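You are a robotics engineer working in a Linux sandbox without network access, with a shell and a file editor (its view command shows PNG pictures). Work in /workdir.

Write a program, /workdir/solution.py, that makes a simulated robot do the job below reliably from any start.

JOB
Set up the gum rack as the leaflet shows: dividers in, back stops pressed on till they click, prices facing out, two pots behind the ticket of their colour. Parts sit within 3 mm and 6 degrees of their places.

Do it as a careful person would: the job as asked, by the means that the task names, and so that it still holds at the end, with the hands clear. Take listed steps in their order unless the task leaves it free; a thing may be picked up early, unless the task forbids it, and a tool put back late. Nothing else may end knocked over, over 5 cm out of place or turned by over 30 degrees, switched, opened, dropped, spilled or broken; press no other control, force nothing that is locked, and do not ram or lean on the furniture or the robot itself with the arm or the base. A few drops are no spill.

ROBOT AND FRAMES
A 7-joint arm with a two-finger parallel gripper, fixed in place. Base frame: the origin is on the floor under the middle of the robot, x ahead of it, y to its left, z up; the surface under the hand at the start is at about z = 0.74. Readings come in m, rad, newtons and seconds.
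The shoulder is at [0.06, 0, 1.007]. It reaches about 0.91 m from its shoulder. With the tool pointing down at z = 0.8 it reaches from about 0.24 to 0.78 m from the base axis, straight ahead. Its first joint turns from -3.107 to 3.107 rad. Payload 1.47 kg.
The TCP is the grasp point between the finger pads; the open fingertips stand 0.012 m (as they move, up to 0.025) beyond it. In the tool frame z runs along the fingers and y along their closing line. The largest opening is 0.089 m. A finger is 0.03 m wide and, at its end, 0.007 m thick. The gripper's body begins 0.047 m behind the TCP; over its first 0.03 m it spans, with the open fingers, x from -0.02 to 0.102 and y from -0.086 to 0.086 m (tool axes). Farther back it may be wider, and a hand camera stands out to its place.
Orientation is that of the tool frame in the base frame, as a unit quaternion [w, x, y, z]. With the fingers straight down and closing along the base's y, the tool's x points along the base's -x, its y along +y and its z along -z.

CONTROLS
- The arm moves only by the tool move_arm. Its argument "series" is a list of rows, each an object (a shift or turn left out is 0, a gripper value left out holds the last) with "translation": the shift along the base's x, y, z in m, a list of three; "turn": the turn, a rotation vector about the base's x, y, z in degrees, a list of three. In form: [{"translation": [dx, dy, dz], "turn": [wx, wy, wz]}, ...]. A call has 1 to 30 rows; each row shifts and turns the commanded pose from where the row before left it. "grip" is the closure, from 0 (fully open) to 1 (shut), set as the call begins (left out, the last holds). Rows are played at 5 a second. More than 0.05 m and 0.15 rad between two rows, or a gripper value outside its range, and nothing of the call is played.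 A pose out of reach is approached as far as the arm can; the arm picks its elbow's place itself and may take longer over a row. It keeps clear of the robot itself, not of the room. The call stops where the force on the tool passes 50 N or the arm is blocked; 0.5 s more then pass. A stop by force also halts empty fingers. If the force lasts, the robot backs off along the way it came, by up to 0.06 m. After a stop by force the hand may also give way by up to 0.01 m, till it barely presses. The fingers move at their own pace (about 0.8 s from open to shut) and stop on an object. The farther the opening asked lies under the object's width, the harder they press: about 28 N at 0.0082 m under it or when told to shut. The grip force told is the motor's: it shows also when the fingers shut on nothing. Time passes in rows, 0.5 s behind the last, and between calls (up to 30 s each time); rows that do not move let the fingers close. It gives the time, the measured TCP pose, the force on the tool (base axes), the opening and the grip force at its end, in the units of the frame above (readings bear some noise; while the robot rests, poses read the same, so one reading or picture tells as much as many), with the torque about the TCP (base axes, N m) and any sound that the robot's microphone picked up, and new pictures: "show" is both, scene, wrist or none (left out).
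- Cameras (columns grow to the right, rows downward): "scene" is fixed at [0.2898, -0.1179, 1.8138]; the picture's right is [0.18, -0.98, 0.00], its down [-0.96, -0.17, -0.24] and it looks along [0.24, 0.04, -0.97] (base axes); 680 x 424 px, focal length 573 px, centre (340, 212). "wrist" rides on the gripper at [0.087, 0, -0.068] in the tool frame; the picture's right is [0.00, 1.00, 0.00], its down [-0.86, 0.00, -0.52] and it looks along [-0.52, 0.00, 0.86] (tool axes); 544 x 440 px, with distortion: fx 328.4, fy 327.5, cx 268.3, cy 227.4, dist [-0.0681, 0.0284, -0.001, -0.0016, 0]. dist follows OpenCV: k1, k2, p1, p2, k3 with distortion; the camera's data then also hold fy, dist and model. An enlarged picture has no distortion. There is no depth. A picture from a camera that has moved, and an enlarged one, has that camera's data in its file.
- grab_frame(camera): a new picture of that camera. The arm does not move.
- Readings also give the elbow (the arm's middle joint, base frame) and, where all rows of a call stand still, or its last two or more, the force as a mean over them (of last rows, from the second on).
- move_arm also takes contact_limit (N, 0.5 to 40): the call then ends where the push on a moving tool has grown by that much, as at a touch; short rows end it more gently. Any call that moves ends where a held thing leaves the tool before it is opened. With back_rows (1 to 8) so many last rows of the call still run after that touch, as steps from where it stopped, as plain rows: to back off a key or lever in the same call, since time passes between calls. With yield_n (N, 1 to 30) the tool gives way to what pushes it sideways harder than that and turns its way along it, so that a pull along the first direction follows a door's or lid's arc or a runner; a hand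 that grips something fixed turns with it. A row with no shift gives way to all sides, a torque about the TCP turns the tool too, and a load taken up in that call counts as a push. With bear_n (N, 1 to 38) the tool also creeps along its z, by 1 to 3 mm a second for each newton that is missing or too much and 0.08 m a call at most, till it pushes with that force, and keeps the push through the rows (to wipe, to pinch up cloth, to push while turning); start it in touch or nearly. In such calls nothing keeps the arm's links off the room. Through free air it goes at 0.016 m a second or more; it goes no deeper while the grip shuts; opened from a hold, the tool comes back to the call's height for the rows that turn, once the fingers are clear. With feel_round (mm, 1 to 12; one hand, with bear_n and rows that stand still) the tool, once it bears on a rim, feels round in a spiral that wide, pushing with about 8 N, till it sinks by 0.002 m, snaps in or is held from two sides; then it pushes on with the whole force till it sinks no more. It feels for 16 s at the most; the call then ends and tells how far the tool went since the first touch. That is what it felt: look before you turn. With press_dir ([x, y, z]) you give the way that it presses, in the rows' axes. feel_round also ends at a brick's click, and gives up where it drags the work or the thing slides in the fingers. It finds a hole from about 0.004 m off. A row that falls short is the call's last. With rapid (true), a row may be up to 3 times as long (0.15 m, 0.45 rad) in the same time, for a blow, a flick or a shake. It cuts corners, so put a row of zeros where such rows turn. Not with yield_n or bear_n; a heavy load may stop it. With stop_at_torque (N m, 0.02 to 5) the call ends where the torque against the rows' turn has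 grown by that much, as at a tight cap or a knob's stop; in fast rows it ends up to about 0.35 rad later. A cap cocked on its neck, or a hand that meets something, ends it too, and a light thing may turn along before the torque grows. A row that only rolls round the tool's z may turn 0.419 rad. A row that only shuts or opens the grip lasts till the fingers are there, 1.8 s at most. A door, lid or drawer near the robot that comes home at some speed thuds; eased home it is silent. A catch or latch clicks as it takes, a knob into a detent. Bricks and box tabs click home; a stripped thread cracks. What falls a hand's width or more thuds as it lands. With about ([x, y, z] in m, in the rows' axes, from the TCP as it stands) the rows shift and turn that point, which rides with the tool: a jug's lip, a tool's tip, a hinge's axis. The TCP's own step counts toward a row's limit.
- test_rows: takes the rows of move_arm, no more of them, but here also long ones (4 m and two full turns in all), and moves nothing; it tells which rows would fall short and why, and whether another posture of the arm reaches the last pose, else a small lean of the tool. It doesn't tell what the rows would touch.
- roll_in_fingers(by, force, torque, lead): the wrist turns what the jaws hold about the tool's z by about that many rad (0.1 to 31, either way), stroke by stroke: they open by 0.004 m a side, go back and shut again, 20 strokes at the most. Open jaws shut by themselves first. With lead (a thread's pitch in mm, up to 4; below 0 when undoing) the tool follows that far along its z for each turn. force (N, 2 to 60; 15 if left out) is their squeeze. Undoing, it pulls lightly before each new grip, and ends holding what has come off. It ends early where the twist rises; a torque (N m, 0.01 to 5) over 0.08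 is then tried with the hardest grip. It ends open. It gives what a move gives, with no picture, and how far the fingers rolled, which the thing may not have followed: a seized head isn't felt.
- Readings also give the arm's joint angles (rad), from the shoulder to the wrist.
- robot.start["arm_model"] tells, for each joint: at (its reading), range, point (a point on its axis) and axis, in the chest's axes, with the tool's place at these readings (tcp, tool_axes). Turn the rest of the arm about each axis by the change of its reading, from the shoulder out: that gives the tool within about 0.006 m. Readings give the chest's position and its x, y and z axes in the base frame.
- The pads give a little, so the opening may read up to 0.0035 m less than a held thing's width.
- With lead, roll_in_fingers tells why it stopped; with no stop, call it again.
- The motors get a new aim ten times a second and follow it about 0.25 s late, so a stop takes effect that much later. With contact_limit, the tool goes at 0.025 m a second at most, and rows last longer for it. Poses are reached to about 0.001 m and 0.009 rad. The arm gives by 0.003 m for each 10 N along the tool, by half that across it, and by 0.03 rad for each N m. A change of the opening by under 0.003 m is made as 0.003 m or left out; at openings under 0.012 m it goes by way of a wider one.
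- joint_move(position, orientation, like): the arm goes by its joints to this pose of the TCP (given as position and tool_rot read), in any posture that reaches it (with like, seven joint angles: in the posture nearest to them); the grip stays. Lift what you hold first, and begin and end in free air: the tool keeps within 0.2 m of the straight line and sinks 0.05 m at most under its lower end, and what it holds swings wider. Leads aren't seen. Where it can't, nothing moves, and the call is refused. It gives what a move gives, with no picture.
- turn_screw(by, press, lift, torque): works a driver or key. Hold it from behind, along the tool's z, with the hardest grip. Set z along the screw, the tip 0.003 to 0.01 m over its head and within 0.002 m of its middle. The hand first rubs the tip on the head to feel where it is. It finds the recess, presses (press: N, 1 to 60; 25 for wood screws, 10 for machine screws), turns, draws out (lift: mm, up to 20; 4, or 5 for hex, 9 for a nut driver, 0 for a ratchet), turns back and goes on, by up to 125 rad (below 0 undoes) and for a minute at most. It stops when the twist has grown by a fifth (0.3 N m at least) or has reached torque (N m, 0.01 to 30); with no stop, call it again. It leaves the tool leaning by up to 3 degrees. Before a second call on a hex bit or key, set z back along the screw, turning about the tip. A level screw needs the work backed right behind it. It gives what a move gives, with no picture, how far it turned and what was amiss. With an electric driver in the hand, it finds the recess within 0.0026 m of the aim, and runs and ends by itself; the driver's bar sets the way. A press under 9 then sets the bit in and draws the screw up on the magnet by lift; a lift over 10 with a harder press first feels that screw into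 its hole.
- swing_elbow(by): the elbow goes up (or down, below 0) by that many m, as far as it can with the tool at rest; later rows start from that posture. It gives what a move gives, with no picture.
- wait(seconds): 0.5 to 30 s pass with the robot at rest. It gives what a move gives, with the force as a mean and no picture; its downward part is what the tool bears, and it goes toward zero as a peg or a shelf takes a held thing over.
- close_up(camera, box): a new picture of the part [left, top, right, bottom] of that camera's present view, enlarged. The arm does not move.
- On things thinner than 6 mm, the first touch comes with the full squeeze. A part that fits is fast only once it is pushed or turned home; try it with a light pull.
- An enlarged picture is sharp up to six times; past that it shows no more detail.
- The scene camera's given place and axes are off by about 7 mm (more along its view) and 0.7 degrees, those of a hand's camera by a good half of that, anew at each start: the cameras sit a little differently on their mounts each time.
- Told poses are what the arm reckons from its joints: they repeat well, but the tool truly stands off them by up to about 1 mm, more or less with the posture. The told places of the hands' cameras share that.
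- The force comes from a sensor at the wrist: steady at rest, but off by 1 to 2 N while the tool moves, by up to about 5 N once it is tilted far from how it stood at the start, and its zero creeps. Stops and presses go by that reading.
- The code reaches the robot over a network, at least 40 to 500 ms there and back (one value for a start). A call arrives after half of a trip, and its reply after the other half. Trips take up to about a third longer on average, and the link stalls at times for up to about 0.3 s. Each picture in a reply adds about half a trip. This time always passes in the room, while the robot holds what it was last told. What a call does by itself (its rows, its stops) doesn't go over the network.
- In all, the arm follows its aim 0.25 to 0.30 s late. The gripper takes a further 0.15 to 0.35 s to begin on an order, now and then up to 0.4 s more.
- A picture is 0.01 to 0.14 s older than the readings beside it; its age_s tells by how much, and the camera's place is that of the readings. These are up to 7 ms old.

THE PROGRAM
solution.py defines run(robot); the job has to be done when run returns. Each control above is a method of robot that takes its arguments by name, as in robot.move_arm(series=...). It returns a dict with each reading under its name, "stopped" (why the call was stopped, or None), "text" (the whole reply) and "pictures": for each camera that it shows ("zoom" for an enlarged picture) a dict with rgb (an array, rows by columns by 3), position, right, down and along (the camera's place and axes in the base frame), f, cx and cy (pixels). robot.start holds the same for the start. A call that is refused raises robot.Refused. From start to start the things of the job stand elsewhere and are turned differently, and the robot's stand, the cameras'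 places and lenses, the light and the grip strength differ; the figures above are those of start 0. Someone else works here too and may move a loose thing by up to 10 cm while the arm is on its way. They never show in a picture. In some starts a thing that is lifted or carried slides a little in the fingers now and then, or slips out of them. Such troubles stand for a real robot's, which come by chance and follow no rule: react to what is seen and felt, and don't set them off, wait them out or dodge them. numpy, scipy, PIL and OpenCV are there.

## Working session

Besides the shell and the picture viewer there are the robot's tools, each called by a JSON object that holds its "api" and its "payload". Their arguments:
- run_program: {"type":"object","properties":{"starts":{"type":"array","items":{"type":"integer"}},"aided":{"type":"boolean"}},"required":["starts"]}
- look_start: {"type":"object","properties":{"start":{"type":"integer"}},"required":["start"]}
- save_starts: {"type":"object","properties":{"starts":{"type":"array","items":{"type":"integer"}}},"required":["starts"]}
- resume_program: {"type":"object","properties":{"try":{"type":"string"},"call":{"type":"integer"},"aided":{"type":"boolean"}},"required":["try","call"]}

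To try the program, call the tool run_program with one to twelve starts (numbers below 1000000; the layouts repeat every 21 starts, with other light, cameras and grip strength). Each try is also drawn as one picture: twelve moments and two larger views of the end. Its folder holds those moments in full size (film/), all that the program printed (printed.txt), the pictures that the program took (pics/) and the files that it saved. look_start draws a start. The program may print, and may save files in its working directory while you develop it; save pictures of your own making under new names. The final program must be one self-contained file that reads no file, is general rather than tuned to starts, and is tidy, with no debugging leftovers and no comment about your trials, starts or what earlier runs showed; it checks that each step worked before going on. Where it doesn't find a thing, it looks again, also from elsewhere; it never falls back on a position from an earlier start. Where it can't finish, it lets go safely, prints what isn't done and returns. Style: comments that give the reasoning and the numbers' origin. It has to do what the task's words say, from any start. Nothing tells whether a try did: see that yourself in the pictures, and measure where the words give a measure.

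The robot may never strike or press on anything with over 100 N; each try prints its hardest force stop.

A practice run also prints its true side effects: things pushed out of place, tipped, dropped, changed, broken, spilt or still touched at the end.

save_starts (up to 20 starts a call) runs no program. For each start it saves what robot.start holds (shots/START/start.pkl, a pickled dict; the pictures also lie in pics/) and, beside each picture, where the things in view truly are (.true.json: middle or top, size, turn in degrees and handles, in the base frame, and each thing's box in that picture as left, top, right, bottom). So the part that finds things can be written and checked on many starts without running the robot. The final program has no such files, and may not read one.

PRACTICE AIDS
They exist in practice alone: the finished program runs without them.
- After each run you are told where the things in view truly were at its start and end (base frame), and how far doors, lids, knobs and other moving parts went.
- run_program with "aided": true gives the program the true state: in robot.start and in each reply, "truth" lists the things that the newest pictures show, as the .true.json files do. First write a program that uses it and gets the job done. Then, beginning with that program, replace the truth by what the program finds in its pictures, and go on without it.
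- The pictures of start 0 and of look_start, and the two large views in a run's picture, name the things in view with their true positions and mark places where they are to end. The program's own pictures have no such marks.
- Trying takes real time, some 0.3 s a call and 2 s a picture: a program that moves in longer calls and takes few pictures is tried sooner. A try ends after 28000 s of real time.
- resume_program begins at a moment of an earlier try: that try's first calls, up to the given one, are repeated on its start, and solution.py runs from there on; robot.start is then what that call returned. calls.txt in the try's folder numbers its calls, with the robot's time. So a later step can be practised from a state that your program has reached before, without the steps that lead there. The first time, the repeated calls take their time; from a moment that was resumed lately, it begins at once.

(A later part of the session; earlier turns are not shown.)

```bash
cd /workdir && cp dev/old/v039/solution.py solution.py && md5sum solution.py && wc -l solution.py dev/p*.py && ls dev && cat dev/build.py && cat dev/dbg.py
```

```text
b49c598146cd7920e6703e93299eaeb1  solution.py
  2326 solution.py
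   293 dev/p1_shapes.py
   422 dev/p2_vision.py
   316 dev/p3_arm.py
   256 dev/p4_parts.py
   349 dev/p5_scene.py
   751 dev/p6_job.py
     8 dev/picsat.py
  4721 total
base.py
build.py
chk.py
chk2.py
col.py
core.py
dbg.py
deckshift.py
e1.py
e2.py
e3.py
e30.py
e31.py
e32.py
e33.py
e34.py
e35.py
e36.py
e4.py
e5.py
ed.py
endchk.py
ev.sh
fake.py
final_check.py
fitdeck.py
fitrest.py
fitstop.py
h1.pkl
h2.pkl
jstat.py
leaf.py
m.png
m2.png
m3.png
mont.py
o.txt
o1.txt
o2.txt
old
ortho.py
p1_shapes.py
p2_vision.py
p3_arm.py
p4_parts.py
p5_scene.py
p6_job.py
picsat.py
replay.py
s_fit001.jpg
s_fit002.jpg
s_fit003.jpg
s_fit004.jpg
s_fit005.jpg
s_fit006.jpg
s_fit007.jpg
s_fit008.jpg
s_fit009.jpg
s_fit010.jpg
s_fit011.jpg
s_fit012.jpg
s_fit013.jpg
s_fit014.jpg
s_fit015.jpg
s_fit016.jpg
s_fit017.jpg
s_fit018.jpg
s_fit019.jpg
s_fit020.jpg
s_fit021.jpg
s_fit022.jpg
s_fit023.jpg
s_fit024.jpg
s_fit025.jpg
s_fit026.jpg
s_fit027.jpg
s_fit028.jpg
s_fit029.jpg
s_fit030.jpg
seq.py
showL.py
sum.sh
t1.py
t12.py
t12b.py
t13.py
t13b.py
t13c.py
t13m.py
t13n.py
t2.py
t3.py
t4.py
t5.py
t6.py
t7.py
tatt.py
tbase.py
tcmp.py
tcount.py
tcre.py
tdeck.py
tfar.py
theld2.py
theld3.py
theld4.py
theld5.py
tjos.py
tk.py
tlab.py
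tlane.py
tmk.py
tout.py
tplan.py
tplan2.py
tstock.py
tstock2.py
tstr2.py
tstray.py
tt.py
tv.py
tview.py
twist.py
twz.py
import sys,re
src=''.join(open(f'/workdir/dev/{n}.py').read() for n in ('p1_shapes','p2_vision','p3_arm','p4_parts','p5_scene','p6_job'))
if 'final' in sys.argv:
    src=''.join(l for l in src.splitlines(True) if not l.rstrip().endswith('#DBG'))
else:
    src+=open('/workdir/dev/dbg.py').read()
open('/workdir/solution.py','w').write(src)
compile(src,'solution.py','exec'); print(len(src.splitlines()),'lines')


DROPS = {}  # {"divider": (0, 0.8), "ticket": (0, 0.8), "stop": (0, 0.6), "pot": (0, 0.4)}
DROPSEED = 0
FAKE = False
DROPMAX = 4
ONLY = {"divider": 1}
DROPTILT = 0
DBG = {"n": 0, "save": False, "log": None, "tag": ""}
def log(*a):
    def f(v):
        if isinstance(v, np.ndarray) and v.shape == (4, 4):
            u = untwist(v); return "<" + " ".join(f"{x*1e3:.1f}" for x in u[:3]) + "|" + " ".join(f"{x/DEG:.1f}" for x in u[3:]) + ">"
        if isinstance(v, np.ndarray): return "[" + " ".join(f"{x:.2f}" for x in v.ravel()) + "]"
        if isinstance(v, (float, np.floating)): return f"{v:.2f}"
        return str(v)
    s = " ".join(f(v) for v in a)
    if DBG["log"] is None: print(s)
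    else: DBG["log"].write(s + "\n"); DBG["log"].flush()
def dbg_fit(sights, x, agreement):
    DBG["n"] += 1
    if DBG["log"] is not None or DBG["save"]:
        log("   fit", DBG["n"], x[:6] * 1e3, "agree", agreement, [len(s.points) for s in sights])
    if DBG["save"]:
        ims = []
        for s in sights:
            im = (255 * (s.view.rgb[:, :, ::-1] / 255) ** 0.7).astype(np.uint8); im = cv2.copyMakeBorder(im, 0, 600, 0, 0, 0)[:446].copy()
            ok = s.clear & (np.abs(s.misses(x)) < max(1.0, 0.3 * MM * s.scale))
            for u, o in zip(s.view.pixels(apply(s.place(x), s.points)), ok):
                cv2.circle(im, tuple(np.round(u).astype(int).tolist()), 1, (0, 255, 0) if o else (0, 0, 255), -1)
            ims.append(im)
        cv2.imwrite(f"{DBG['tag']}fit{DBG['n']:03d}.jpg", np.hstack(ims), [1, 80])
def dbg_start(robot):
    DBG["log"] = open("log.txt", "w"); DBG["save"] = True; DBG["truth"] = []; DBG["deck"] = None
def dbg_reply(arm, reply):
    DBG["time"] = reply.get("time")
    if DBG["log"] is None: return
    t = reply.get("text", "")
    extra = {k: v for k, v in reply.items() if k not in ('stopped','text','time','position','tool_rot','contact_force','mean force','ft_torque','gripper_width','grip_force','joint angles','elbow','pictures','truth','stops so far','arm_model','chest position','chest axes') and 'joints allow' not in k}
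    log("      t", reply.get("time"), np.array(reply["position"]) * 1e3, "w", reply["gripper_width"] * 1e3, "F", np.array(reply["contact_force"]), "j", np.array(reply["joint angles"]), reply.get("stopped") or "", extra or "")
def dbg_truth(reply):
    if reply.get("truth") is not None: DBG["truth"] = [t for t in reply["truth"] if isinstance(t, dict)]
def dbg_near(kind, frame):
    h = max(p.corners[:, 2].max() + p.radius for p in kind.shape if p.corners is not None)
    c = apply(frame, (0, 0, h / 2)); key = kind.name.split()[-1]
    ts = [t for t in DBG.get("truth", []) if key in t["name"]]
    if not ts: return None
    t = min(ts, key=lambda t: norm(np.array(t["centre"]) - c))
    return (np.array(t["centre"]) - c) @ frame[:3, :3] * 1e3, t["yaw"], round(yaw_of(frame) / DEG, 1), t.get("tilt")
def dbg_cmp(kind, frame):
    r = dbg_near(kind, frame)
    if r: log("    truth-est", *r)
def dbg_seat(kind, seat):
    d = [t for t in DBG.get("truth", []) if t["name"] == "lane deck"]
    if d:
        r = dbg_near(kind, flat(*d[0]["centre"][:2], 0.74, d[0]["yaw"] * DEG) @ seat)
        if r: log("    truth-seat", *r)
def dbg_dump(kind, views, anchor, arm, scene, grip):
    if not DBG.get("dump", True): return
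    import pickle
    DBG["k"] = DBG.get("k", 0) + 1
    pics = [dict(v.picture, rgb=cv2.imencode(".png", v.picture["rgb"])[1]) for v in views]
    pickle.dump(dict(name=kind.name, pics=pics, tool=arm.tool, w=arm.opening, mount=arm.mount, gain=[v.gain for v in views], anchor=anchor, pinch=grip.pinch, things=dbg_things(scene), truth=DBG["truth"]), open(f"held{DBG['k']:03d}.pkl", "wb"))
def dbg_things(scene):
    shapes = [DECK, DIVIDER, BACK_STOP, DIVIDER_STAND, TICKET_STAND, *TICKETS.values(), *POTS.values()]
    return [([s is shape for s in shapes].index(True), p) for shape, p in scene.things()]
def dbg_shot(arm, tag):
    DBG["shot"] = DBG.get("shot", 0) + 1
    r = arm.robot.grab_frame(camera="wrist"); dbg_truth(r)
    log("  SHOT", tag, DBG["shot"], [(t["name"], t["centre"], t["yaw"], t.get("tilt")) for t in DBG["truth"] if norm(np.array(t["centre"]) - arm.tool[:3, 3]) < 0.07])
    cv2.imwrite(f"shot{DBG['shot']:03d}.jpg", r["pictures"]["wrist"]["rgb"][:, :, ::-1])
def dbg_stray(scene, kind, centre, known, views):
    import pickle
    DBG["s"] = DBG.get("s", 0) + 1
    pics = [dict(v.picture, rgb=cv2.imencode(".png", v.picture["rgb"])[1]) for v in views]
    shapes = [DECK, DIVIDER, BACK_STOP, DIVIDER_STAND, TICKET_STAND, *TICKETS.values(), *POTS.values()]
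    index = lambda shape: [s is shape for s in shapes].index(True)
    pickle.dump(dict(name=kind.name, pics=pics, tools=[v.tool for v in views], w=scene.arm.opening, mount=scene.arm.mount, gain=[v.gain for v in views], centre=centre, level=scene.arm.level,
                     leaflet=scene.arm.leaflet, things=[(index(s), p) for s, p in scene.things()], truth=DBG["truth"]), open(f"stray{DBG['s']:03d}.pkl", "wb"))
    if views: cv2.imwrite(f"stray{DBG['s']:03d}.jpg", np.hstack([v.rgb[:, :, ::-1] for v in views]))
def dbg_drop(job, goal):
    """Forced drops for testing: DROPS maps the number of a take to how it is dropped."""
    DBG["takes"] = DBG.get("takes", 0) + 1
    key = job.kind.name.split()[-1]
    done = DBG.setdefault("dropped", {}).setdefault(key, [])
    if key not in DROPS or job.goal in done or len(done) >= DROPMAX or job.last is None: return
    DBG["count" + key] = DBG.get("count" + key, 0) + 1
    rng = np.random.default_rng(int(abs(job.arm.tool[0, 3]) * 1e5) + DROPSEED + DBG["takes"])
    if DROPMAX == 1 and rng.random() > 0.5 and DBG["count" + key] < 3: return
    done.append(job.goal)
    arm = job.arm
    a, b = arm.aloft(arm.tool), arm.aloft(job.over(goal, 0))
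    t = rng.uniform(*np.sqrt(DROPS[key])) ** 2
    mid = a.copy(); mid[:3, 3] = a[:3, 3] * (1 - t) + b[:3, 3] * t
    mid = arm.within_reach(mid)
    if DROPTILT: mid = pose(mid[:3, 3]) @ tipped(*rng.uniform(-DROPTILT, DROPTILT, 2)) @ pose(axes=mid[:3, :3])
    job.traces = [goal] + job.traces[-1:]
    arm.follow([a, arm.aloft(mid)])
    log("FORCED DROP", key, t, arm.tool)
    arm.load = []
    step = np.r_[unit(b[:3, 3] - a[:3, 3]) * 0.012, 0, 0, 0]
    arm.play([step] * 4, grip=float(1 - (arm.opening + 0.012) / FULL_OPENING))
    raise Slipped("forced")
def dbg_steps(steps):
    if not ONLY: return steps
    return [s for k, n in ONLY.items() for s in [s for s in steps if s[0].name.split()[-1] == k][:n]]
def dbg_fake(job, part):
    if not FAKE: return part
    seen = DBG.setdefault("faked", [])
    if job.goal in seen: return part
    seen.append(job.goal); scene = job.scene; n = len(seen)
    rng = np.random.default_rng(int(abs(part[0, 3]) * 1e5) + n)
    holder = job.kind.source if is_flat(job.kind) and n % 2 else THE_DECK
    old = scene.frame(holder); a = rng.uniform(1.6, 4.7); d = rng.uniform(0.01, 0.1)
    new = flat(d * np.cos(a), d * np.sin(a)) @ old @ tipped(z=rng.uniform(-20, 20))
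    scene.spots[holder] = [new]
    log("FORCED FAKE", holder.name, d * 1e3)
    if n == 9:
        real = job.put
        def put(goal):
            job.put = real; job.arm.travel(job.over(goal, 0)); job.give_up(); raise SystemExit
        job.put = put
    return part if holder is THE_DECK else new @ inv(old) @ part
SKIP = 0
def dbg_skip(job, steps):
    if not SKIP: return steps
    scene = job.scene
    for kind, goal in steps[:SKIP]:
        scene.inside[THE_DECK].append((kind.shape, goal.seat @ goal.rest))
    scene.inside[DIVIDERS] = []
    scene.survey()
    return steps[SKIP:SKIP + 1]
PRESET = (0.548, 0.092)
def dbg_preset(job):
    if not PRESET or DBG.get("preset"): return
    DBG["preset"] = True
    last = flat(*PRESET, 0.75)
    job.scene.forget(job.kind, last); job.last = last; job.arm.headroom = 0.18
```

```bash
cd /workdir/dev && cat p5_scene.py && cat tjos.py tmk.py tbase.py
```

```text
# ---------------------------------------------------------------- the scene

class Scene:
    """What is known to stand on the table, and the looking that keeps it up to date."""

    def __init__(self, arm):
        self.arm = arm
        self.spots = {sought: [] for sought in ALL_SOUGHT}      # where things were last seen
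        # The parts in the deck and in the stands, as (shape, pose in the holder's frame).
        self.inside = {sought: [(sought.part, slot) for slot in sought.slots]
                       for sought in ALL_SOUGHT}

    def frame(self, holder):
        return np.eye(4) if holder is None else self.spots[holder][0]

    def seat(self, goal):
        return self.frame(goal.holder) @ goal.seat

    def pose_of(self, goal):
        return self.seat(goal) @ goal.rest

    def filling(self, holder):
        return [piece for shape, place in self.inside[holder] for piece in moved(shape, place)]

    def in_deck(self, sought):
        """The poses of those of the sought things that have been put in."""
        return [self.frame(THE_DECK) @ place
                for shape, place in self.inside[THE_DECK] if shape is sought.shape]

    def things(self):
        """(shape, pose) of everything known."""
        return [(shape, spot @ place) for sought, spots in self.spots.items() for spot in spots
                for shape, place in [(sought.shape, np.eye(4))] + self.inside[sought]]

    def pieces(self):
        return [piece for shape, place in self.things() for piece in bodies(moved(shape, place))]

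    def forget(self, kind, part):
        """Strikes a part that is being worked on from the things that stand about."""
        def is_other(shape, place):
            return shape is not kind.shape or apart(place, part) > 0.015 or tilt_of(part) > 0.3

        for sought, spots in self.spots.items():
            spots[:] = [spot for spot in spots if is_other(sought.shape, spot)]
            self.inside[sought] = [(shape, place) for shape, place in self.inside[sought]
                                   if not spots or is_other(shape, spots[0] @ place)]

    # ---- things that stand upright

    def search(self, view, sought, near=None):
        """(score, pose) of what may be the sought thing in a view, best first."""
        plan = Plan(view, self.arm.level, None if near is None else near[:2, 3],
                    0.5 if near is None else 0.16 + sought.size)
        filling = self.filling(sought)
        for piece in filling:       # a slot may be empty, and white sides are grey in the shade
            if sought.slots or piece.colour == WHITE:
                piece.colour = OTHER
        shape, found = sought.shape + filling, []
        guesses = plan.find(shape, sought.colour, sought.size, sought.height, sought.turns)
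        for score, guess in guesses + ([] if near is None else [plan.slide(shape, near, 4 * MM)]):
            # Wood and orange also show on the floor, so the table has to lie round it.
            ring = np.c_[np.cos(ALL_ROUND), np.sin(ALL_ROUND), 0 * ALL_ROUND]
            around = view.labels_at(guess[:3, 3] + ring * (0.02 + 0.7 * sought.size))
            if ((around == TABLE).sum() < 0.2 * (around != UNSEEN).sum() or
                    any(apart(place, guess) < 0.015 for place in self.in_deck(sought))):
                continue
            place, agreement = self.refine([view], sought, guess, 4 * MM)
            log("  cand", sought.name, place, score, agreement)  #DBG
            # A fallen stop or pot shares up to 0.6 of an upright one's outline, so ask more.
            if agreement > (0.4 if sought.count == 1 else 0.67):
                found.append((score + agreement, place))
        return distinct(found, 0.6 * sought.size)

    def refine(self, views, sought, guess, slack):
        """Lays a thing that stands on the table on the edges in the views."""
        guess = flat(*guess[:2, 3], self.arm.level, yaw_of(guess))
        shape, covers = sought.shape, self.filling(sought)
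        if any(part in POTS.values() for part, _ in self.inside[sought]):
            shape, covers = shape + covers, []      # pots hide most of the deck, so they count
        spread = (0.01, 0.01, 0.7 * MM, 0.002, 0.002, 0.1 if len(sought.turns) > 1 else FIXED)
        return measure(views, shape, guess, spread, slack, moved(covers, guess))

    def survey(self, everywhere=False):
        """Looks over the table from above; to the sides and farther out while something is
        missing."""
        arm, views = self.arm, []
        found = {sought: [] for sought in ALL_SOUGHT}
        left = {sought: sought.count - len(self.in_deck(sought)) for sought in ALL_SOUGHT}
        side = 1 if arm.azimuth(arm.tool[:3, 3]) > 0 else -1
        for azimuth, farther in zip(np.array([40, 0, -40, -80, 80, 45, 15, -15, -45]) * side * DEG,
                                    [0] * 5 + [0.1] * 4):
            if len(views) >= 3 and not everywhere and all(
                    sum(score > 1.3 for score, _ in found[each]) >= left[each] for each in found):
                break
            views.append(arm.go_and_look(arm.outlook(azimuth, farther)))
            for sought in ALL_SOUGHT:
                found[sought] = distinct(found[sought] + self.search(views[-1], sought),
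                                         0.6 * sought.size)
        for sought in ALL_SOUGHT:
            if found[sought] or sought.count > 1:
                self.spots[sought] = [place for _, place in found[sought][:left[sought]]]
            log("survey", sought.name, *[x for item in found[sought] for x in item])  #DBG
        return views

    def visit(self, sought):
        """Goes to look at where such a thing was last seen, and surveys the table again if
        it is gone: (view, its pose now)."""
        for sweep in range(3):
            spots = self.spots[sought]
            for spot in sorted(spots, key=lambda spot: norm(spot[:2, 3])):
                view = self.arm.view(apply(spot, (0, 0, sought.height)))
                found = [place for score, place in self.search(view, sought, spot) if score > 1.1]
                others = [other for other in spots if other is not spot]
                if found:
                    place = min(found, key=lambda place: apart(place, spot))
                    log("  visit", sought.name, "MOVED" * int(apart(place, spot) > 0.015), apart(place, spot) / MM)  #DBG
                    spots[:] = [place] + [other for other in others if apart(other, place) > 0.03]
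                    return view, place
                log("  visit", sought.name, "GONE")  #DBG
                if sought.count > 1:
                    spots[:] = others
            if sweep < 2:
                self.survey(everywhere=sweep > 0)
        raise Trouble(f"no {sought.name} is to be seen")

    def see(self, holder, views, least=0.5):
        """Measures the deck or a stand anew. False if it is not where it was."""
        place, agreement = self.refine(views, holder, self.frame(holder), 3 * MM)
        log("  deck", place, agreement)  #DBG
        if agreement > least:
            self.spots[holder] = [place]
        return agreement > least

    def take_stock(self, stand):
        """Goes to see which part is in which slot of a stand."""
        view, place = self.visit(stand)
        kinds = [A_DIVIDER] if stand is DIVIDERS else A_TICKET.values()
        self.inside[stand] = []
        for slot, kind in itertools.product(stand.slots, kinds):
            part, agreement = measure([view], kind.shape, place @ slot,
                                      (MM, MM, FIXED, 0.04, FIXED, 0.01), 3 * MM,
                                      moved(stand.shape, place))
            log("  slot", kind.name, part, agreement, shows_colour(view, kind, part))  #DBG
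            if agreement > 0.5 and shows_colour(view, kind, part):
                self.inside[stand].append((kind.shape, inv(place) @ part))

    def locate(self, kind):
        """Where a part of this kind waits for its turn."""
        if not is_flat(kind):
            return Goal(None, self.visit(kind.source)[1], np.eye(4))
        for _ in range(3):
            self.take_stock(kind.source)
            goals = [Goal(kind.source, place, np.eye(4))
                     for shape, place in self.inside[kind.source] if shape is kind.shape]
            if goals:
                return min(goals, key=lambda goal: norm(self.pose_of(goal)[:2, 3]))
        raise Trouble(f"no {kind.name} is in its stand")

    def confirm(self, kind, goal):
        """Looks, from two sides if need be, whether a part is at a place: its pose, or None.
        A ticket is always seen from both, since a back in the shade can pass for a label."""
        views = []
        for side in (-1, 1):
            x, y, _ = self.pose_of(goal)[:3, :3].T
            sides = [side * y] if is_ticket(kind) else [y, -y] if side < 0 else [x, -x]
            middle = apply(self.pose_of(goal), middle_of(kind.shape))
            views.append(self.arm.view(middle, 0.26, sides))
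            if goal.holder and not self.see(goal.holder, views[-1:]):
                views = [self.visit(goal.holder)[0]]
            if is_ticket(kind) and side < 0:
                continue
            # One view cannot tell a higher part from a nearer one, so the height is taken as
            # known. In a slot, so is the place of the foot; there the part can only lean.
            spread, leans = (2 * MM, 2 * MM, 0.4 * MM, 0.005, 0.01, 0.02), [0]
            if is_flat(kind) and goal.holder:
                spread, leans = (MM, 0.3 * MM, 0.4 * MM, 0.05, 0.01, 0.02), [0, -3, 3]
            covers = self.pieces()
            fits = [measure(views, kind.shape, self.pose_of(goal) @ tipped(x=lean), spread, 4 * MM,
                            covers, self.seat(goal), printed=is_ticket(kind)) for lean in leans]
            part, agreement = max(fits, key=lambda item: item[1])
            log("CONFIRM", kind.name, untwist(inv(self.pose_of(goal)) @ part) * 1e3, agreement, any(shows_colour(view, kind, part) for view in views))  #DBG
            if agreement > 0.6 and any(shows_colour(view, kind, part) for view in views):
                return right_way_round(views, kind, part, covers) if is_ticket(kind) else part
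        return None

    # ---- parts that have fallen

    def hunt(self, kind, near=None):
        """The pose of a part that may lie anyhow: near a point, or else anywhere."""
        arm = self.arm
        alike = {ORANGE} if kind is A_STOP else {kind.colour, OTHER, *FLAVOURS}
        known = [piece for piece in self.pieces() if piece.colour in alike]
        known += moved(LEAFLET, arm.leaflet)
        start = arm.tool[:3, 3] if near is None else near
        azimuths = sorted(np.arange(-80, 81, 32) * DEG, key=lambda a: abs(a - arm.azimuth(start)))
        tried = []
        for azimuth in [None] * (near is not None) + azimuths:
            view = (arm.view((*near[:2], arm.level), 0.34) if azimuth is None
                    else arm.go_and_look(arm.outlook(azimuth)))
            plan = Plan(view, arm.level + 0.015, ignoring=known)
            patches = plan.patches(kind.colour, 28 * MM if is_ticket(kind) else 6 * MM)
            log("HUNT", kind.name, azimuth, *[patch * 1e3 for patch in patches])  #DBG
            for patch in sorted(patches, key=lambda patch: norm(patch - start[:2]))[:3]:
                if norm(patch - arm.shoulder[:2]) < 0.93 and sum(
                        norm(patch - other) < 0.03 for other in tried) < 2:
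                    tried.append(patch)
                    part = self.size_up(kind, np.r_[patch, plan.level], known)
                    if part is not None:
                        return part
        raise Trouble(f"no {kind.name} is to be found")

    def size_up(self, kind, centre, known):
        """The pose of a part near `centre`, from three sides; None if it is something else."""
        arm, views = self.arm, []
        for angle in arm.azimuth(centre) + np.array([0, 120, -120]) * DEG:
            with contextlib.suppress(Trouble):
                views.append(arm.view(centre, 0.27, [(np.cos(angle), np.sin(angle), 0)]))
        dbg_stray(self, kind, centre, known, views)  #DBG
        if len(views) < 2:
            return None
        if apart(pose(centre), self.frame(THE_DECK)) < 0.12:    # it may have shifted the deck
            self.see(THE_DECK, views)
        return self.make_out(kind, centre, known, views)

    def make_out(self, kind, centre, known, views):
        level, middle, covers = self.arm.level, middle_of(kind.shape), self.pieces()
        plans = [Plan(view, level, centre[:2], 0.2, ignoring=known) for view in views]
        for plan in plans if is_ticket(kind) else ():
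            plan.patches(kind.colour, 28 * MM)      # fills in the label

        def fitted(guess, spread, slack):
            return measure(views, kind.shape, guess, spread, slack, covers,
                           pose(apply(guess, middle)), printed=is_ticket(kind))

        fits = []
        for score, part in attitudes(plans, kind.shape, centre):
            for slack in (6 * MM, 2 * MM):
                part, agreement = fitted(part, (5 * MM,) * 3 + (0.1,) * 3, slack)
            log("  attitude", part, score, agreement, heights(kind.shape, part)[0] / MM)  #DBG
            if heights(kind.shape, part)[0] > level - 3 * MM:
                fits.append((agreement + 0.5 * score, agreement, part))
            if len(fits) >= 10 and max(agreement for _, agreement, _ in fits) > 0.8:
                break
        _, agreement, part = max(fits, key=lambda item: item[0], default=(0, 0, None))
        if agreement < 0.55:
            return None
        # Most likely it rests on one of its faces, and on the table.
        level_part, level_agreement = fitted(settled(kind.shape, part),
                                             (MM, MM, MM, FIXED, FIXED, 0.02), 2 * MM)
        log("  settled", level_part, level_agreement, agreement, heights(kind.shape, level_part)[0] / MM)  #DBG
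        if level_agreement > max(agreement - 0.2, 0.55):
            above = heights(kind.shape, level_part)[0] - level
            part = raised(level_part, -above * (above < 3 * MM))
        return right_way_round(views, kind, part, covers) if is_ticket(kind) else part

    def bare_spots(self, near, radius):
        """A few bare places on the table, in easy reach and close to the point `near`."""
        arm, spots = self.arm, []
        for swing in np.array([0, 30, -30, 60, -60]) * DEG:
            azimuth = np.clip(arm.azimuth(near) + swing, -1.4, 1.4)
            plan = Plan(arm.go_and_look(arm.outlook(azimuth)), arm.level, cell=4 * MM)
            bare = cv2.morphologyEx((plan.labels == TABLE).astype(np.uint8), cv2.MORPH_CLOSE,
                                    np.ones((2, 2)))
            room = cv2.distanceTransform(bare, cv2.DIST_L2, 3) * plan.cell
            rows, columns = np.nonzero(room > radius)
            places = plan.corner + np.c_[columns, rows] * plan.cell
            places = places[np.abs(norm(places - arm.shoulder[:2], axis=1) - 0.485) < 0.135]
            spots = distinct(spots + [(-norm(place - near[:2]), flat(*place, arm.level))
                                      for place in places[::3]], 0.07)
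            if len(spots) >= 3:
                break
        return [place for _, place in spots[:5]]

    # ---- getting ready

    def read_leaflet(self, views):
        """Places the leaflet, and returns the lanes' flavours as it shows them."""
        arm = self.arm
        for azimuth in np.array([20, -20, 60, -60, 0]) * DEG:
            arm.leaflet, length = find_leaflet(views, arm.level)
            orders = [read_lanes(view, arm.leaflet) for view in views if length > 0.3]
            log("leaflet", arm.leaflet, length, orders)  #DBG
            if any(orders):
                return next(filter(None, orders))
            views = views + [arm.go_and_look(arm.outlook(azimuth))]
        raise Trouble("the leaflet cannot be read")

    def see_fingers(self):
        """Finds the camera's true place on the hand from the shut fingers, and returns the
        view. It may be 10 mm off its told place, so the fit starts from all over that range."""
        arm = self.arm
        azimuth = arm.azimuth(arm.tool[:3, 3])
        round_tips = np.vstack([grid([15], (-9, 9), (12, 22)), grid([15], (-4, 4), [26])])
        arm.grip(0)
        others = sorted(np.arange(-70, 71, 20) * DEG, key=lambda other: abs(other - azimuth))
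        for turn in [azimuth] + others:
            arm.travel(arm.outlook(turn))
            view = arm.look(3, apply(arm.tool, (0.015, 0, 0.012)))
            fits = []
            for shift in grid(range(-12, 13, 4), range(-12, 13, 4), [0]):
                start = arm.mount @ pose(shift)
                tips = Sight(view, SHUT_FINGERS, lambda x, start=start: inv(start @ pose(x)))
                x = fit([tips], [3 * MM] * 3, 2.5 * MM)
                fits.append((tips.agreement(x) - norm(x + shift), start @ pose(x)))
            agreement, mount = max(fits, key=lambda item: item[0])
            view.camera, view.blanked = view.tool @ mount, view.labels
            behind = view.labels_at(apply(view.tool, round_tips))
            log("fingers", agreement, behind, untwist(inv(arm.mount) @ mount) * 1e3)  #DBG
            if agreement > 0.9 and DARK not in behind:      # black on black would mislead
                arm.mount = mount
                arm.grip(FULL_OPENING)
                return view
        raise Trouble("the fingers cannot be made out in the hand camera")

    def calibrate(self, fingers):
        """Finds the camera's true aim, and the table's height, from the deck seen from three
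        sides together with the view of the fingers. False if these do not agree."""
        arm = self.arm
        deck, mount = self.visit(THE_DECK)[1], arm.mount
        middle = deck[:3, 3]
        # Unknown: the mount, the deck, and how far the tool stands off each told pose.
        spread = [2 * MM] * 3 + [0.007] * 3 + [0.01] * 3 + [0.001, 0.001, 0.05] + [0.3 * MM] * 9
        sights = [Sight(fingers, SHUT_FINGERS, lambda x: inv(mount @ twist(x[:6])))]
        for turn, lean, distance in ((0, 10, 0.3), (-110, 0, 0.25), (110, 0, 0.25)):
            ahead = pose(-apply(mount, (0, 0, distance)))
            options = [(abs(other - turn) * DEG,
                        hand(middle, arm.azimuth(middle) + other * DEG, lean * DEG) @ ahead)
                       for other in range(turn - 60, turn + 61, 10)]
            _, tool = easiest(options, arm.strain)
            if tool is None:
                return False
            view = arm.go_and_look(tool, 1.2, middle)

            def place(x, first=9 + 3 * len(sights), tool=view.tool):
                camera = pose(x[first:first + 3]) @ tool @ mount @ twist(x[:6])
                return inv(camera) @ deck @ twist(x[6:12])

            sights.append(Sight(view, DECK, place, moved(view.in_hand, inv(deck) @ view.tool)))
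        for slack in (5 * MM, 10 * MM, 15 * MM):
            x = fit(sights, spread, slack)
            log("calibrated", x[:6] * 1e3, np.array([s.agreement(x) for s in sights]), deck @ twist(x[6:12]))  #DBG
            dbg_fit(sights, x, 0)  #DBG
            if min(sight.agreement(x) for sight in sights) > 0.7:
                arm.mount, self.spots[THE_DECK] = mount @ twist(x[:6]), [deck @ twist(x[6:12])]
                arm.level = self.frame(THE_DECK)[2, 3]
                return True
        return False
exec(open('/workdir/dev/tmk.py').read())
import sys
r={}
for i in (0,1): r.update(pickle.load(open(f'/tmp/base{i}.pkl','rb')))
todo=[]
for f,v in sorted(r.items()):
    a=max(v['fits'],key=lambda x:x[2]+0.5*x[1])[2] if v['fits'] else 0
    if a<0.8: todo.append(f)
log=lambda *a:None
for f in todo[int(sys.argv[1])::2]:
    v=r[f]; d,kind,views,known,sc=load(f); t0=time.process_time()
    level, middle, covers = arm.level, middle_of(kind.shape), sc.pieces()
    def fitted(guess):
        for slack in (6*MM,2*MM):
            guess,a=measure(views, kind.shape, guess, (5*MM,)*3+(0.1,)*3, slack, covers, pose(apply(guess, middle)), printed=is_ticket(kind))
        return a*(heights(kind.shape,guess)[0]>level-3*MM),guess
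    fits=sorted([(a+0.5*s,a,p) for p,s,a in v['fits'] if heights(kind.shape,p)[0]>level-3*MM],key=lambda x:-x[0])
    size=np.ptp(corners_of(kind.shape),axis=0)
    arms=np.array([max(size[1],size[2]),max(size[0],size[2]),max(size[0],size[1])])/2
    steps=[twist(s*e) for e in np.diag(np.r_[[7*MM]*3,7*MM/arms]) for s in (-1,1)]+[tipped(x=180),tipped(y=180)]
    res=[]
    for _,a,p in fits[:3]:
        for _ in range(3):
            b,q=max((fitted(p@pose(middle)@s@pose(-middle)) for s in steps),key=lambda x:x[0])
            if b<a+0.02: break
            a,p=b,q
            if a>0.85: break
        res.append((a,p))
        if a>0.85: break
    a,p=max(res,key=lambda x:x[0]); n=dbg_near(kind,p)
    print(f[14:-4],kind.name,f'{fits[0][1]:.2f}',None if v['near'] is None else v['near'][0].round(),'->',[round(float(x[0]),2) for x in res],n and n[0].round(),n and n[3],round(tilt_of(p)/DEG),round(time.process_time()-t0),flush=True)
exec(open('/workdir/dev/tk.py').read())
KINDS={k.name:k for k in [A_DIVIDER,A_STOP,*A_TICKET.values(),*A_POT.values()]}
shapes = [DECK, DIVIDER, BACK_STOP, DIVIDER_STAND, TICKET_STAND, *TICKETS.values(), *POTS.values()]
def load(f):
    d=pickle.load(open(f,'rb')); kind=KINDS[d['name']]
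    views=[View(dict(p,rgb=cv2.imdecode(p['rgb'],1)),t,d['w'],d['mount'],g) for p,t,g in zip(d['pics'],d['tools'],d['gain'])]
    sc=job.scene; arm.level=d['level']; arm.leaflet=d['leaflet']; sc.things=lambda:[(shapes[i],p) for i,p in d['things']]
    alike = {ORANGE} if kind is A_STOP else {kind.colour, OTHER, *FLAVOURS}
    known=[p for p in sc.pieces() if p.colour in alike]+moved(LEAFLET,arm.leaflet)
    DBG['truth']=d['truth']
    return d,kind,views,known,sc
exec(open('/workdir/dev/tmk.py').read())
import sys
part_no=int(sys.argv[1]); out=[]; log=lambda *a:out.append(a); res={}
fs=sorted(glob.glob('/workdir/runs/*/stray*.pkl'))[::-1][part_no::2]
for f in fs:
    try:
        d=pickle.load(open(f,'rb'))
        if not d['truth'] or len(d['pics'])<2: continue
        d,kind,views,known,sc=load(f)
    except Exception as e:
        print(f,repr(e)); continue
    out.clear(); t=time.process_time()
    part=sc.make_out(kind,d['centre'],known,views)
    res[f]=dict(name=kind.name,part=part,fits=[a[1:4] for a in out if a[0]=='  attitude'],settled=[a[1:4] for a in out if a[0]=='  settled'],near=None if part is None else dbg_near(kind,part),time=time.process_time()-t)
    pickle.dump(res,open(f'/tmp/base{part_no}.pkl','wb'))
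print('done',len(res))
```

```bash
cd /workdir/dev && cat p4_parts.py
```

```text
# ---------------------------------------------------------------- the parts

HALF_TURN = tipped(z=180)
ALL_ROUND = np.arange(0, 360, 12) * DEG
FIXED = 1e-5                    # the spread of what is known
WIDER = 14                      # mm; the jaws open this much wider than the part
SLIGHT = 8 * DEG                # a part that leans less than this counts as upright
# A flat part that lies is stood up against a low wall: laid over its edge at the first slope
# (degrees), and its foot pushed in until it has the second. At 85 it would rock back.
ASLANT, STEEP, PUSH_IN = 33, 78, 30 * MM
HOVER = 45 * MM                 # from this far back the hand makes straight for a part


@dataclass(eq=False)
class Sought:
    """A thing that stands on the table (see Plan.find). A stand has slots for a part."""
    name: str
    count: int
    shape: list
    colour: int
    size: float
    height: float
    turns: np.ndarray
    slots: list = ()
    part: list = ()


@dataclass
class Fit:
    """How a part's foot enters its place, in millimetres."""
    depth: float        # from this height over the place it can catch
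    marks: list         # points that have to meet the place ...
    play: tuple         # ... within so much along x and y


@dataclass(eq=False)
class Goal:
    """A place for a part."""
    holder: Sought      # the deck or a stand; None for the bare table
    seat: np.ndarray    # an upright frame at the part's foot, in the holder's frame
    rest: np.ndarray    # the part's pose in that frame
    fit: Fit = None     # if the part is to go in, and not merely to be set down

    def is_wall(self):
        return self.holder is not None and self.fit is None


@dataclass(eq=False)
class Grip:
    """A way to hold a part."""
    tool: np.ndarray    # the tool's pose and ...
    pinch: np.ndarray   # ... the point between the pads, in the part's frame
    width: float
    opening: float      # on the way in and out
    by_tips: bool       # whether only the fingers' very tips get hold
    roll: float = 0.0   # by this much the part is rocked as the pads close ...
    slew: float = 0.0   # ... or turned on the ground, in degrees
    seats: bool = False     # whether the part can go on the deck like this
    cost: float = 0.0
    hover: float = HOVER    # 0 if the hand comes straight down


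@dataclass(eq=False)
class Kind:
    """A kind of part."""
    name: str
    shape: list
    colour: int
    source: Sought      # the part itself, or the stand that it comes in
    twins: list         # the turns that leave it as it was
    fit: Fit
    grips: list


def grips(point, axis, width, leans=(1, 0), rolls=(0,), wider=WIDER, cost=0.0, by_tips=False):
    """The grips from all round at a point (mm), closing along an axis of the part. Those
    within `leans` (degrees from straight above) can seat it."""
    across = {"x": tipped(z=90), "y": np.eye(4), "z": tipped(x=90)}[axis]
    point, reach, found = np.array(point) * MM, finger_reach(width * MM), []
    for heading, lean, roll in itertools.product((0, np.pi), range(-180, 180, 5), rolls):
        turn = across @ hand((0, 0, 0), heading, lean * DEG)
        pad = (0, 0, reach - 10 * MM)
        if by_tips:     # the part lies flat, so the tips just skim the table, nearly level
            pad = (14 * MM * np.sign(round(turn[1, 0] * turn[1, 2], 3)), 0, reach - 0.7 * MM)
            if abs(turn[1, 2]) < np.cos(11 * DEG):
                continue
        # A slant takes up room along some 50 mm of the fingers.
        opening = min((width + wider + 50 * abs(roll) * DEG) * MM, FULL_OPENING)
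        found.append(Grip(pose(point) @ turn @ inv(pose(pad)), point, width * MM, opening, by_tips,
                          roll=roll * DEG, seats=leans[0] <= lean <= leans[1],
                          cost=cost + 6 * abs(roll) * DEG))
    return found


def edge_grips(point, axis, width, cost=0.0):
    """Grips by the edges of a flat part that lies; for tight places also with the jaws barely
    wider, or askew, for which the 30 mm wide fingers need 6 mm more."""
    return [replace(grip, slew=slew)
            for wider, slew, more in ((10, 0, 0), (5, 0, 0.5), (11, -10, 3), (11, 10, 3))
            for grip in grips(point, axis, width, wider=wider, cost=cost + more, by_tips=True)]


def gripping(part, grip):
    """The tool's pose for taking a part. One that leans a little is set straight by the pads."""
    pinch = pose(apply(part, grip.pinch))
    tool = pinch @ tipped(z=grip.slew) @ inv(pinch) @ part @ grip.tool
    slope = np.arcsin(tool[2, 1])
    if abs(slope) > SLIGHT:
        return tool
    about = hand(pinch[:3, 3], heading_of(tool))
    return about @ twist([0, 0, 0, slope + grip.roll, 0, 0]) @ inv(about) @ tool


def backed(tool, by=HOVER):
    return tool @ flat(0, 0, -by)


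def resting(shape, turn):
    """The pose in which the turned shape rests on the origin."""
    x, y, _ = apply(turn, middle_of(shape))
    return flat(-x, -y, -heights(shape, turn)[0]) @ turn


def settled(shape, part):
    """The pose, turned about the part's middle until the nearest large face is down."""
    hull = ConvexHull(apply(part, corners_of(shape)))
    sides = hull.points[hull.simplices[:, 1:]] - hull.points[hull.simplices[:, :1]]
    areas = norm(np.cross(sides[:, 0], sides[:, 1]), axis=1) / 2
    normals = hull.equations[areas > 30 * MM ** 2, :3]
    turn = Rotation.align_vectors([(0, 0, -1)], [normals[normals[:, 2].argmin()]])[0].as_matrix()
    middle = apply(part, middle_of(shape))
    return pose(middle, turn) @ pose(-middle) @ part


THE_DECK = Sought("deck", 1, DECK, DARK, 0.2, 0.012, ALL_ROUND)
DIVIDERS = Sought("divider stand", 1, DIVIDER_STAND, WOOD, 0.15, 0.022, ALL_ROUND[:15],
                  DIVIDER_SLOTS, DIVIDER)
PRICES = Sought("ticket stand", 1, TICKET_STAND, WOOD, 0.09, 0.022, ALL_ROUND[:15],
                TICKET_SLOTS, TICKETS[OTHER])
STOPS = Sought("back stop", 3, BACK_STOP, ORANGE, 0.05, 0.03, ALL_ROUND)

# A flat part can rock by about 6 degrees in its stand, which gains 20 mm of reach. The high
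# grips and those that cannot seat a part are for picking it up after a fall.
ROCKING = range(-6, 7, 2)
A_DIVIDER = Kind(
    "divider", DIVIDER, WHITE, DIVIDERS, [np.eye(4), HALF_TURN],
    Fit(RAIL_TOP - SEAT, [(-83, 0, 0), (83, 0, 0)], (0.8, 0.6)),
    grips((0, 0, 32), "y", 4, (-10, 40), ROCKING) + grips((0, 0, 38), "y", 4, (25, 40), ROCKING)
    + grips((0, 0, 40), "y", 4, (-10, 40), cost=0.8)
    + grips((0, 0, 46), "y", 4, (-5, 5), wider=8, cost=3)
    + [grip for x in (0, 35, 62) for grip in edge_grips((x, 0, 21.9), "z", 43.7, x / 100)])
A_STOP = Kind(
    "back stop", BACK_STOP, ORANGE, STOPS, [np.eye(4)],
    Fit(STUD_TOP - SEAT, [(0, -7, 0), (0, 12, 0)], (0.6, 0.55)),
    grips((0, -18, 48), "y", 5, (0, 10)) + grips((0, -18, 48), "x", 44)
    + [grip for pinch in (((0, -18, 53), "y", 5), ((-11, -18, 50), "y", 5), ((11, -18, 50), "y", 5),
                          ((0, -2, 19), "x", 44), ((0, -10, 12), "x", 44), ((0, 10, 5.5), "z", 11),
                          ((-11, -18, 31), "z", 62), ((11, -18, 31), "z", 62))
       for grip in grips(*pinch, rolls=range(-20, 21, 10))])
TICKET_GRIPS = (grips((0, 0, 36), "y", 4, (-10, 40), ROCKING)
                + grips((0, 0, 41), "y", 4, (25, 40), ROCKING)
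                + grips((0, 0, 42), "y", 4, (-10, 20), cost=0.8)
                + [grip for x in (-9, 9) for z in (15, 34) for grip in grips((x, 0, z), "y", 4)]
                + edge_grips((0, 0, 24), "x", 46) + edge_grips((0, 0, 24), "z", 48))
A_TICKET = {colour: Kind(f"{name} ticket", TICKETS[colour], colour, PRICES, [np.eye(4)],
                         Fit(RAIL_TOP - SEAT, [(-23, 0, 0), (23, 0, 0)], (0.7, 0.6)), TICKET_GRIPS)
            for colour, name in FLAVOURS.items()}
POT_GRIPS = (grips((0, 0, 75.5), "y", 34.6, (-10, 40)) + grips((0, 0, 32), "y", 50.5)
             + grips((0, 0, 40.2), "z", 80.4))
A_POT = {colour: Kind(f"{name} pot", POTS[colour], colour,
                      Sought(f"{name} pot", 2, POTS[colour], colour, 0.04, 0.06, [0]),
                      [tipped(z=angle) for angle in range(0, 360, 15)],
                      Fit(62, [(0, 0, 0), (0, 0, 50)], (1.0, 2.0)), POT_GRIPS)
         for colour, name in FLAVOURS.items()}
ALL_SOUGHT = [THE_DECK, DIVIDERS, PRICES, STOPS] + [kind.source for kind in A_POT.values()]


def is_flat(kind):
    return bool(kind.source.slots)


def is_ticket(kind):
    return kind.source is PRICES


def is_pot(kind):
    return kind in A_POT.values()


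def leaning_places(holder, turn):
    """Goals for holding a flat part aslant over a side of the deck or a stand, with 6 mm or
    more of it beyond that edge. The seat's y points into the side."""
    rest = flat(0, -33 * MM, 6 * MM) @ tipped(x=ASLANT - 90) @ turn
    goals = []
    for piece, yaw in itertools.product(bodies(holder.shape), range(0, 360, 90)):
        corners = apply(tipped(z=-yaw), piece.corners)
        low, high = corners.min(axis=0) - piece.radius, corners.max(axis=0) + piece.radius
        goals += [Goal(holder, tipped(z=yaw) @ flat(x, low[1]), rest)
                  for x in np.arange(low[0] + 0.025, high[0] - 0.025, 0.014) if high[2] > 0.02]
    return goals


def steps_for(lanes):
    """(kind, goal) in the leaflet's order; `lanes` are the flavours from the left."""
    def step(kind, x, y, yaw=0):
        seat = flat(x * MM, y * MM, SEAT * MM, yaw * DEG)
        return kind, Goal(THE_DECK, seat, np.eye(4), kind.fit)

    pairs = list(zip(LANES, lanes))
    # Pots are turned so that the fingers open across the lane, where there is room.
    return ([step(A_DIVIDER, x, 2.5, 90) for x in NOTCHES]
            + [step(A_STOP, x, 53) for x in LANES]
            + [step(A_TICKET[colour], x, -87.5) for x, colour in pairs]
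            + [step(A_POT[colour], x, y, 90) for y in (6, -45.8) for x, colour in pairs])


def grid(xs, ys, zs):
    return np.array(list(itertools.product(xs, ys, zs))) * MM


def shows_colour(view, kind, part):
    """Whether the part's colour shows on its top, which is never in the shade. A ticket's top
    is only some 4 pixels wide and blurs at its rims, so it is sought that far to either side."""
    points = apply(part, edge_points(kind.shape, MM))
    top = points[points[:, 2] > points[:, 2].max() - 3 * MM]
    shifts = np.outer(range(-4, 5) if is_ticket(kind) else [0], MM * part[:3, 1])
    labels = view.labels_at((top + top.mean(axis=0)) / 2 + shifts[:, None])
    return (labels == kind.colour).any(axis=0).sum() > 0.6 * (labels != UNSEEN).all(axis=0).sum()


def right_way_round(views, kind, ticket, covers):
    """A ticket's outline looks alike in eight ways; its white label tells them apart. Returns
    the pose that suits the views best, or None if they show neither face."""
    middle, face = middle_of(kind.shape), grid(range(-21, 22, 2), [0], range(3, 46, 2))
    label = ((np.abs(face[:, 0]) < LABEL_HALF * MM)
             & (np.abs(2 * face[:, 2] / MM - LABEL_FOOT - LABEL_TOP) < LABEL_TOP - LABEL_FOOT))
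    scored = []
    for flip, angle in itertools.product((np.eye(4), HALF_TURN), (0, 180, 90, 270)):
        twin, right = ticket @ pose(middle) @ tipped(y=angle) @ flip @ pose(-middle), []
        for view in views:
            towards = unit(apply(inv(twin), view.eye) - middle)[1]
            points = apply(twin, face + (0, 2 * MM * np.sign(towards), 0))
            labels = view.labels_at(points)
            # In the shade the blue ticket is as dull as the table, and white as dark as the deck.
            plain = np.isin(labels, [kind.colour] + [TABLE] * (kind.colour == BLUEBERRY))
            seen = (plain | np.isin(labels, (WHITE, DARK, WOOD))) & (abs(towards) > 0.15)
            for piece in covers:
                seen &= ~piece.hides(points + 4 * MM * unit(view.eye - points), view.eye, MM)
            right += list((plain != (label & (towards < 0)))[seen])
        # A plain back tells nothing of up and down, so then the pose stays as it was given.
        if len(right) > 100:
            scored.append((np.mean(right) + 0.05 * (angle == 0), twin))
    log("  ways", np.array([score for score, _ in scored]))  #DBG
    return max(scored, key=lambda item: item[0], default=(0, None))[1]
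```

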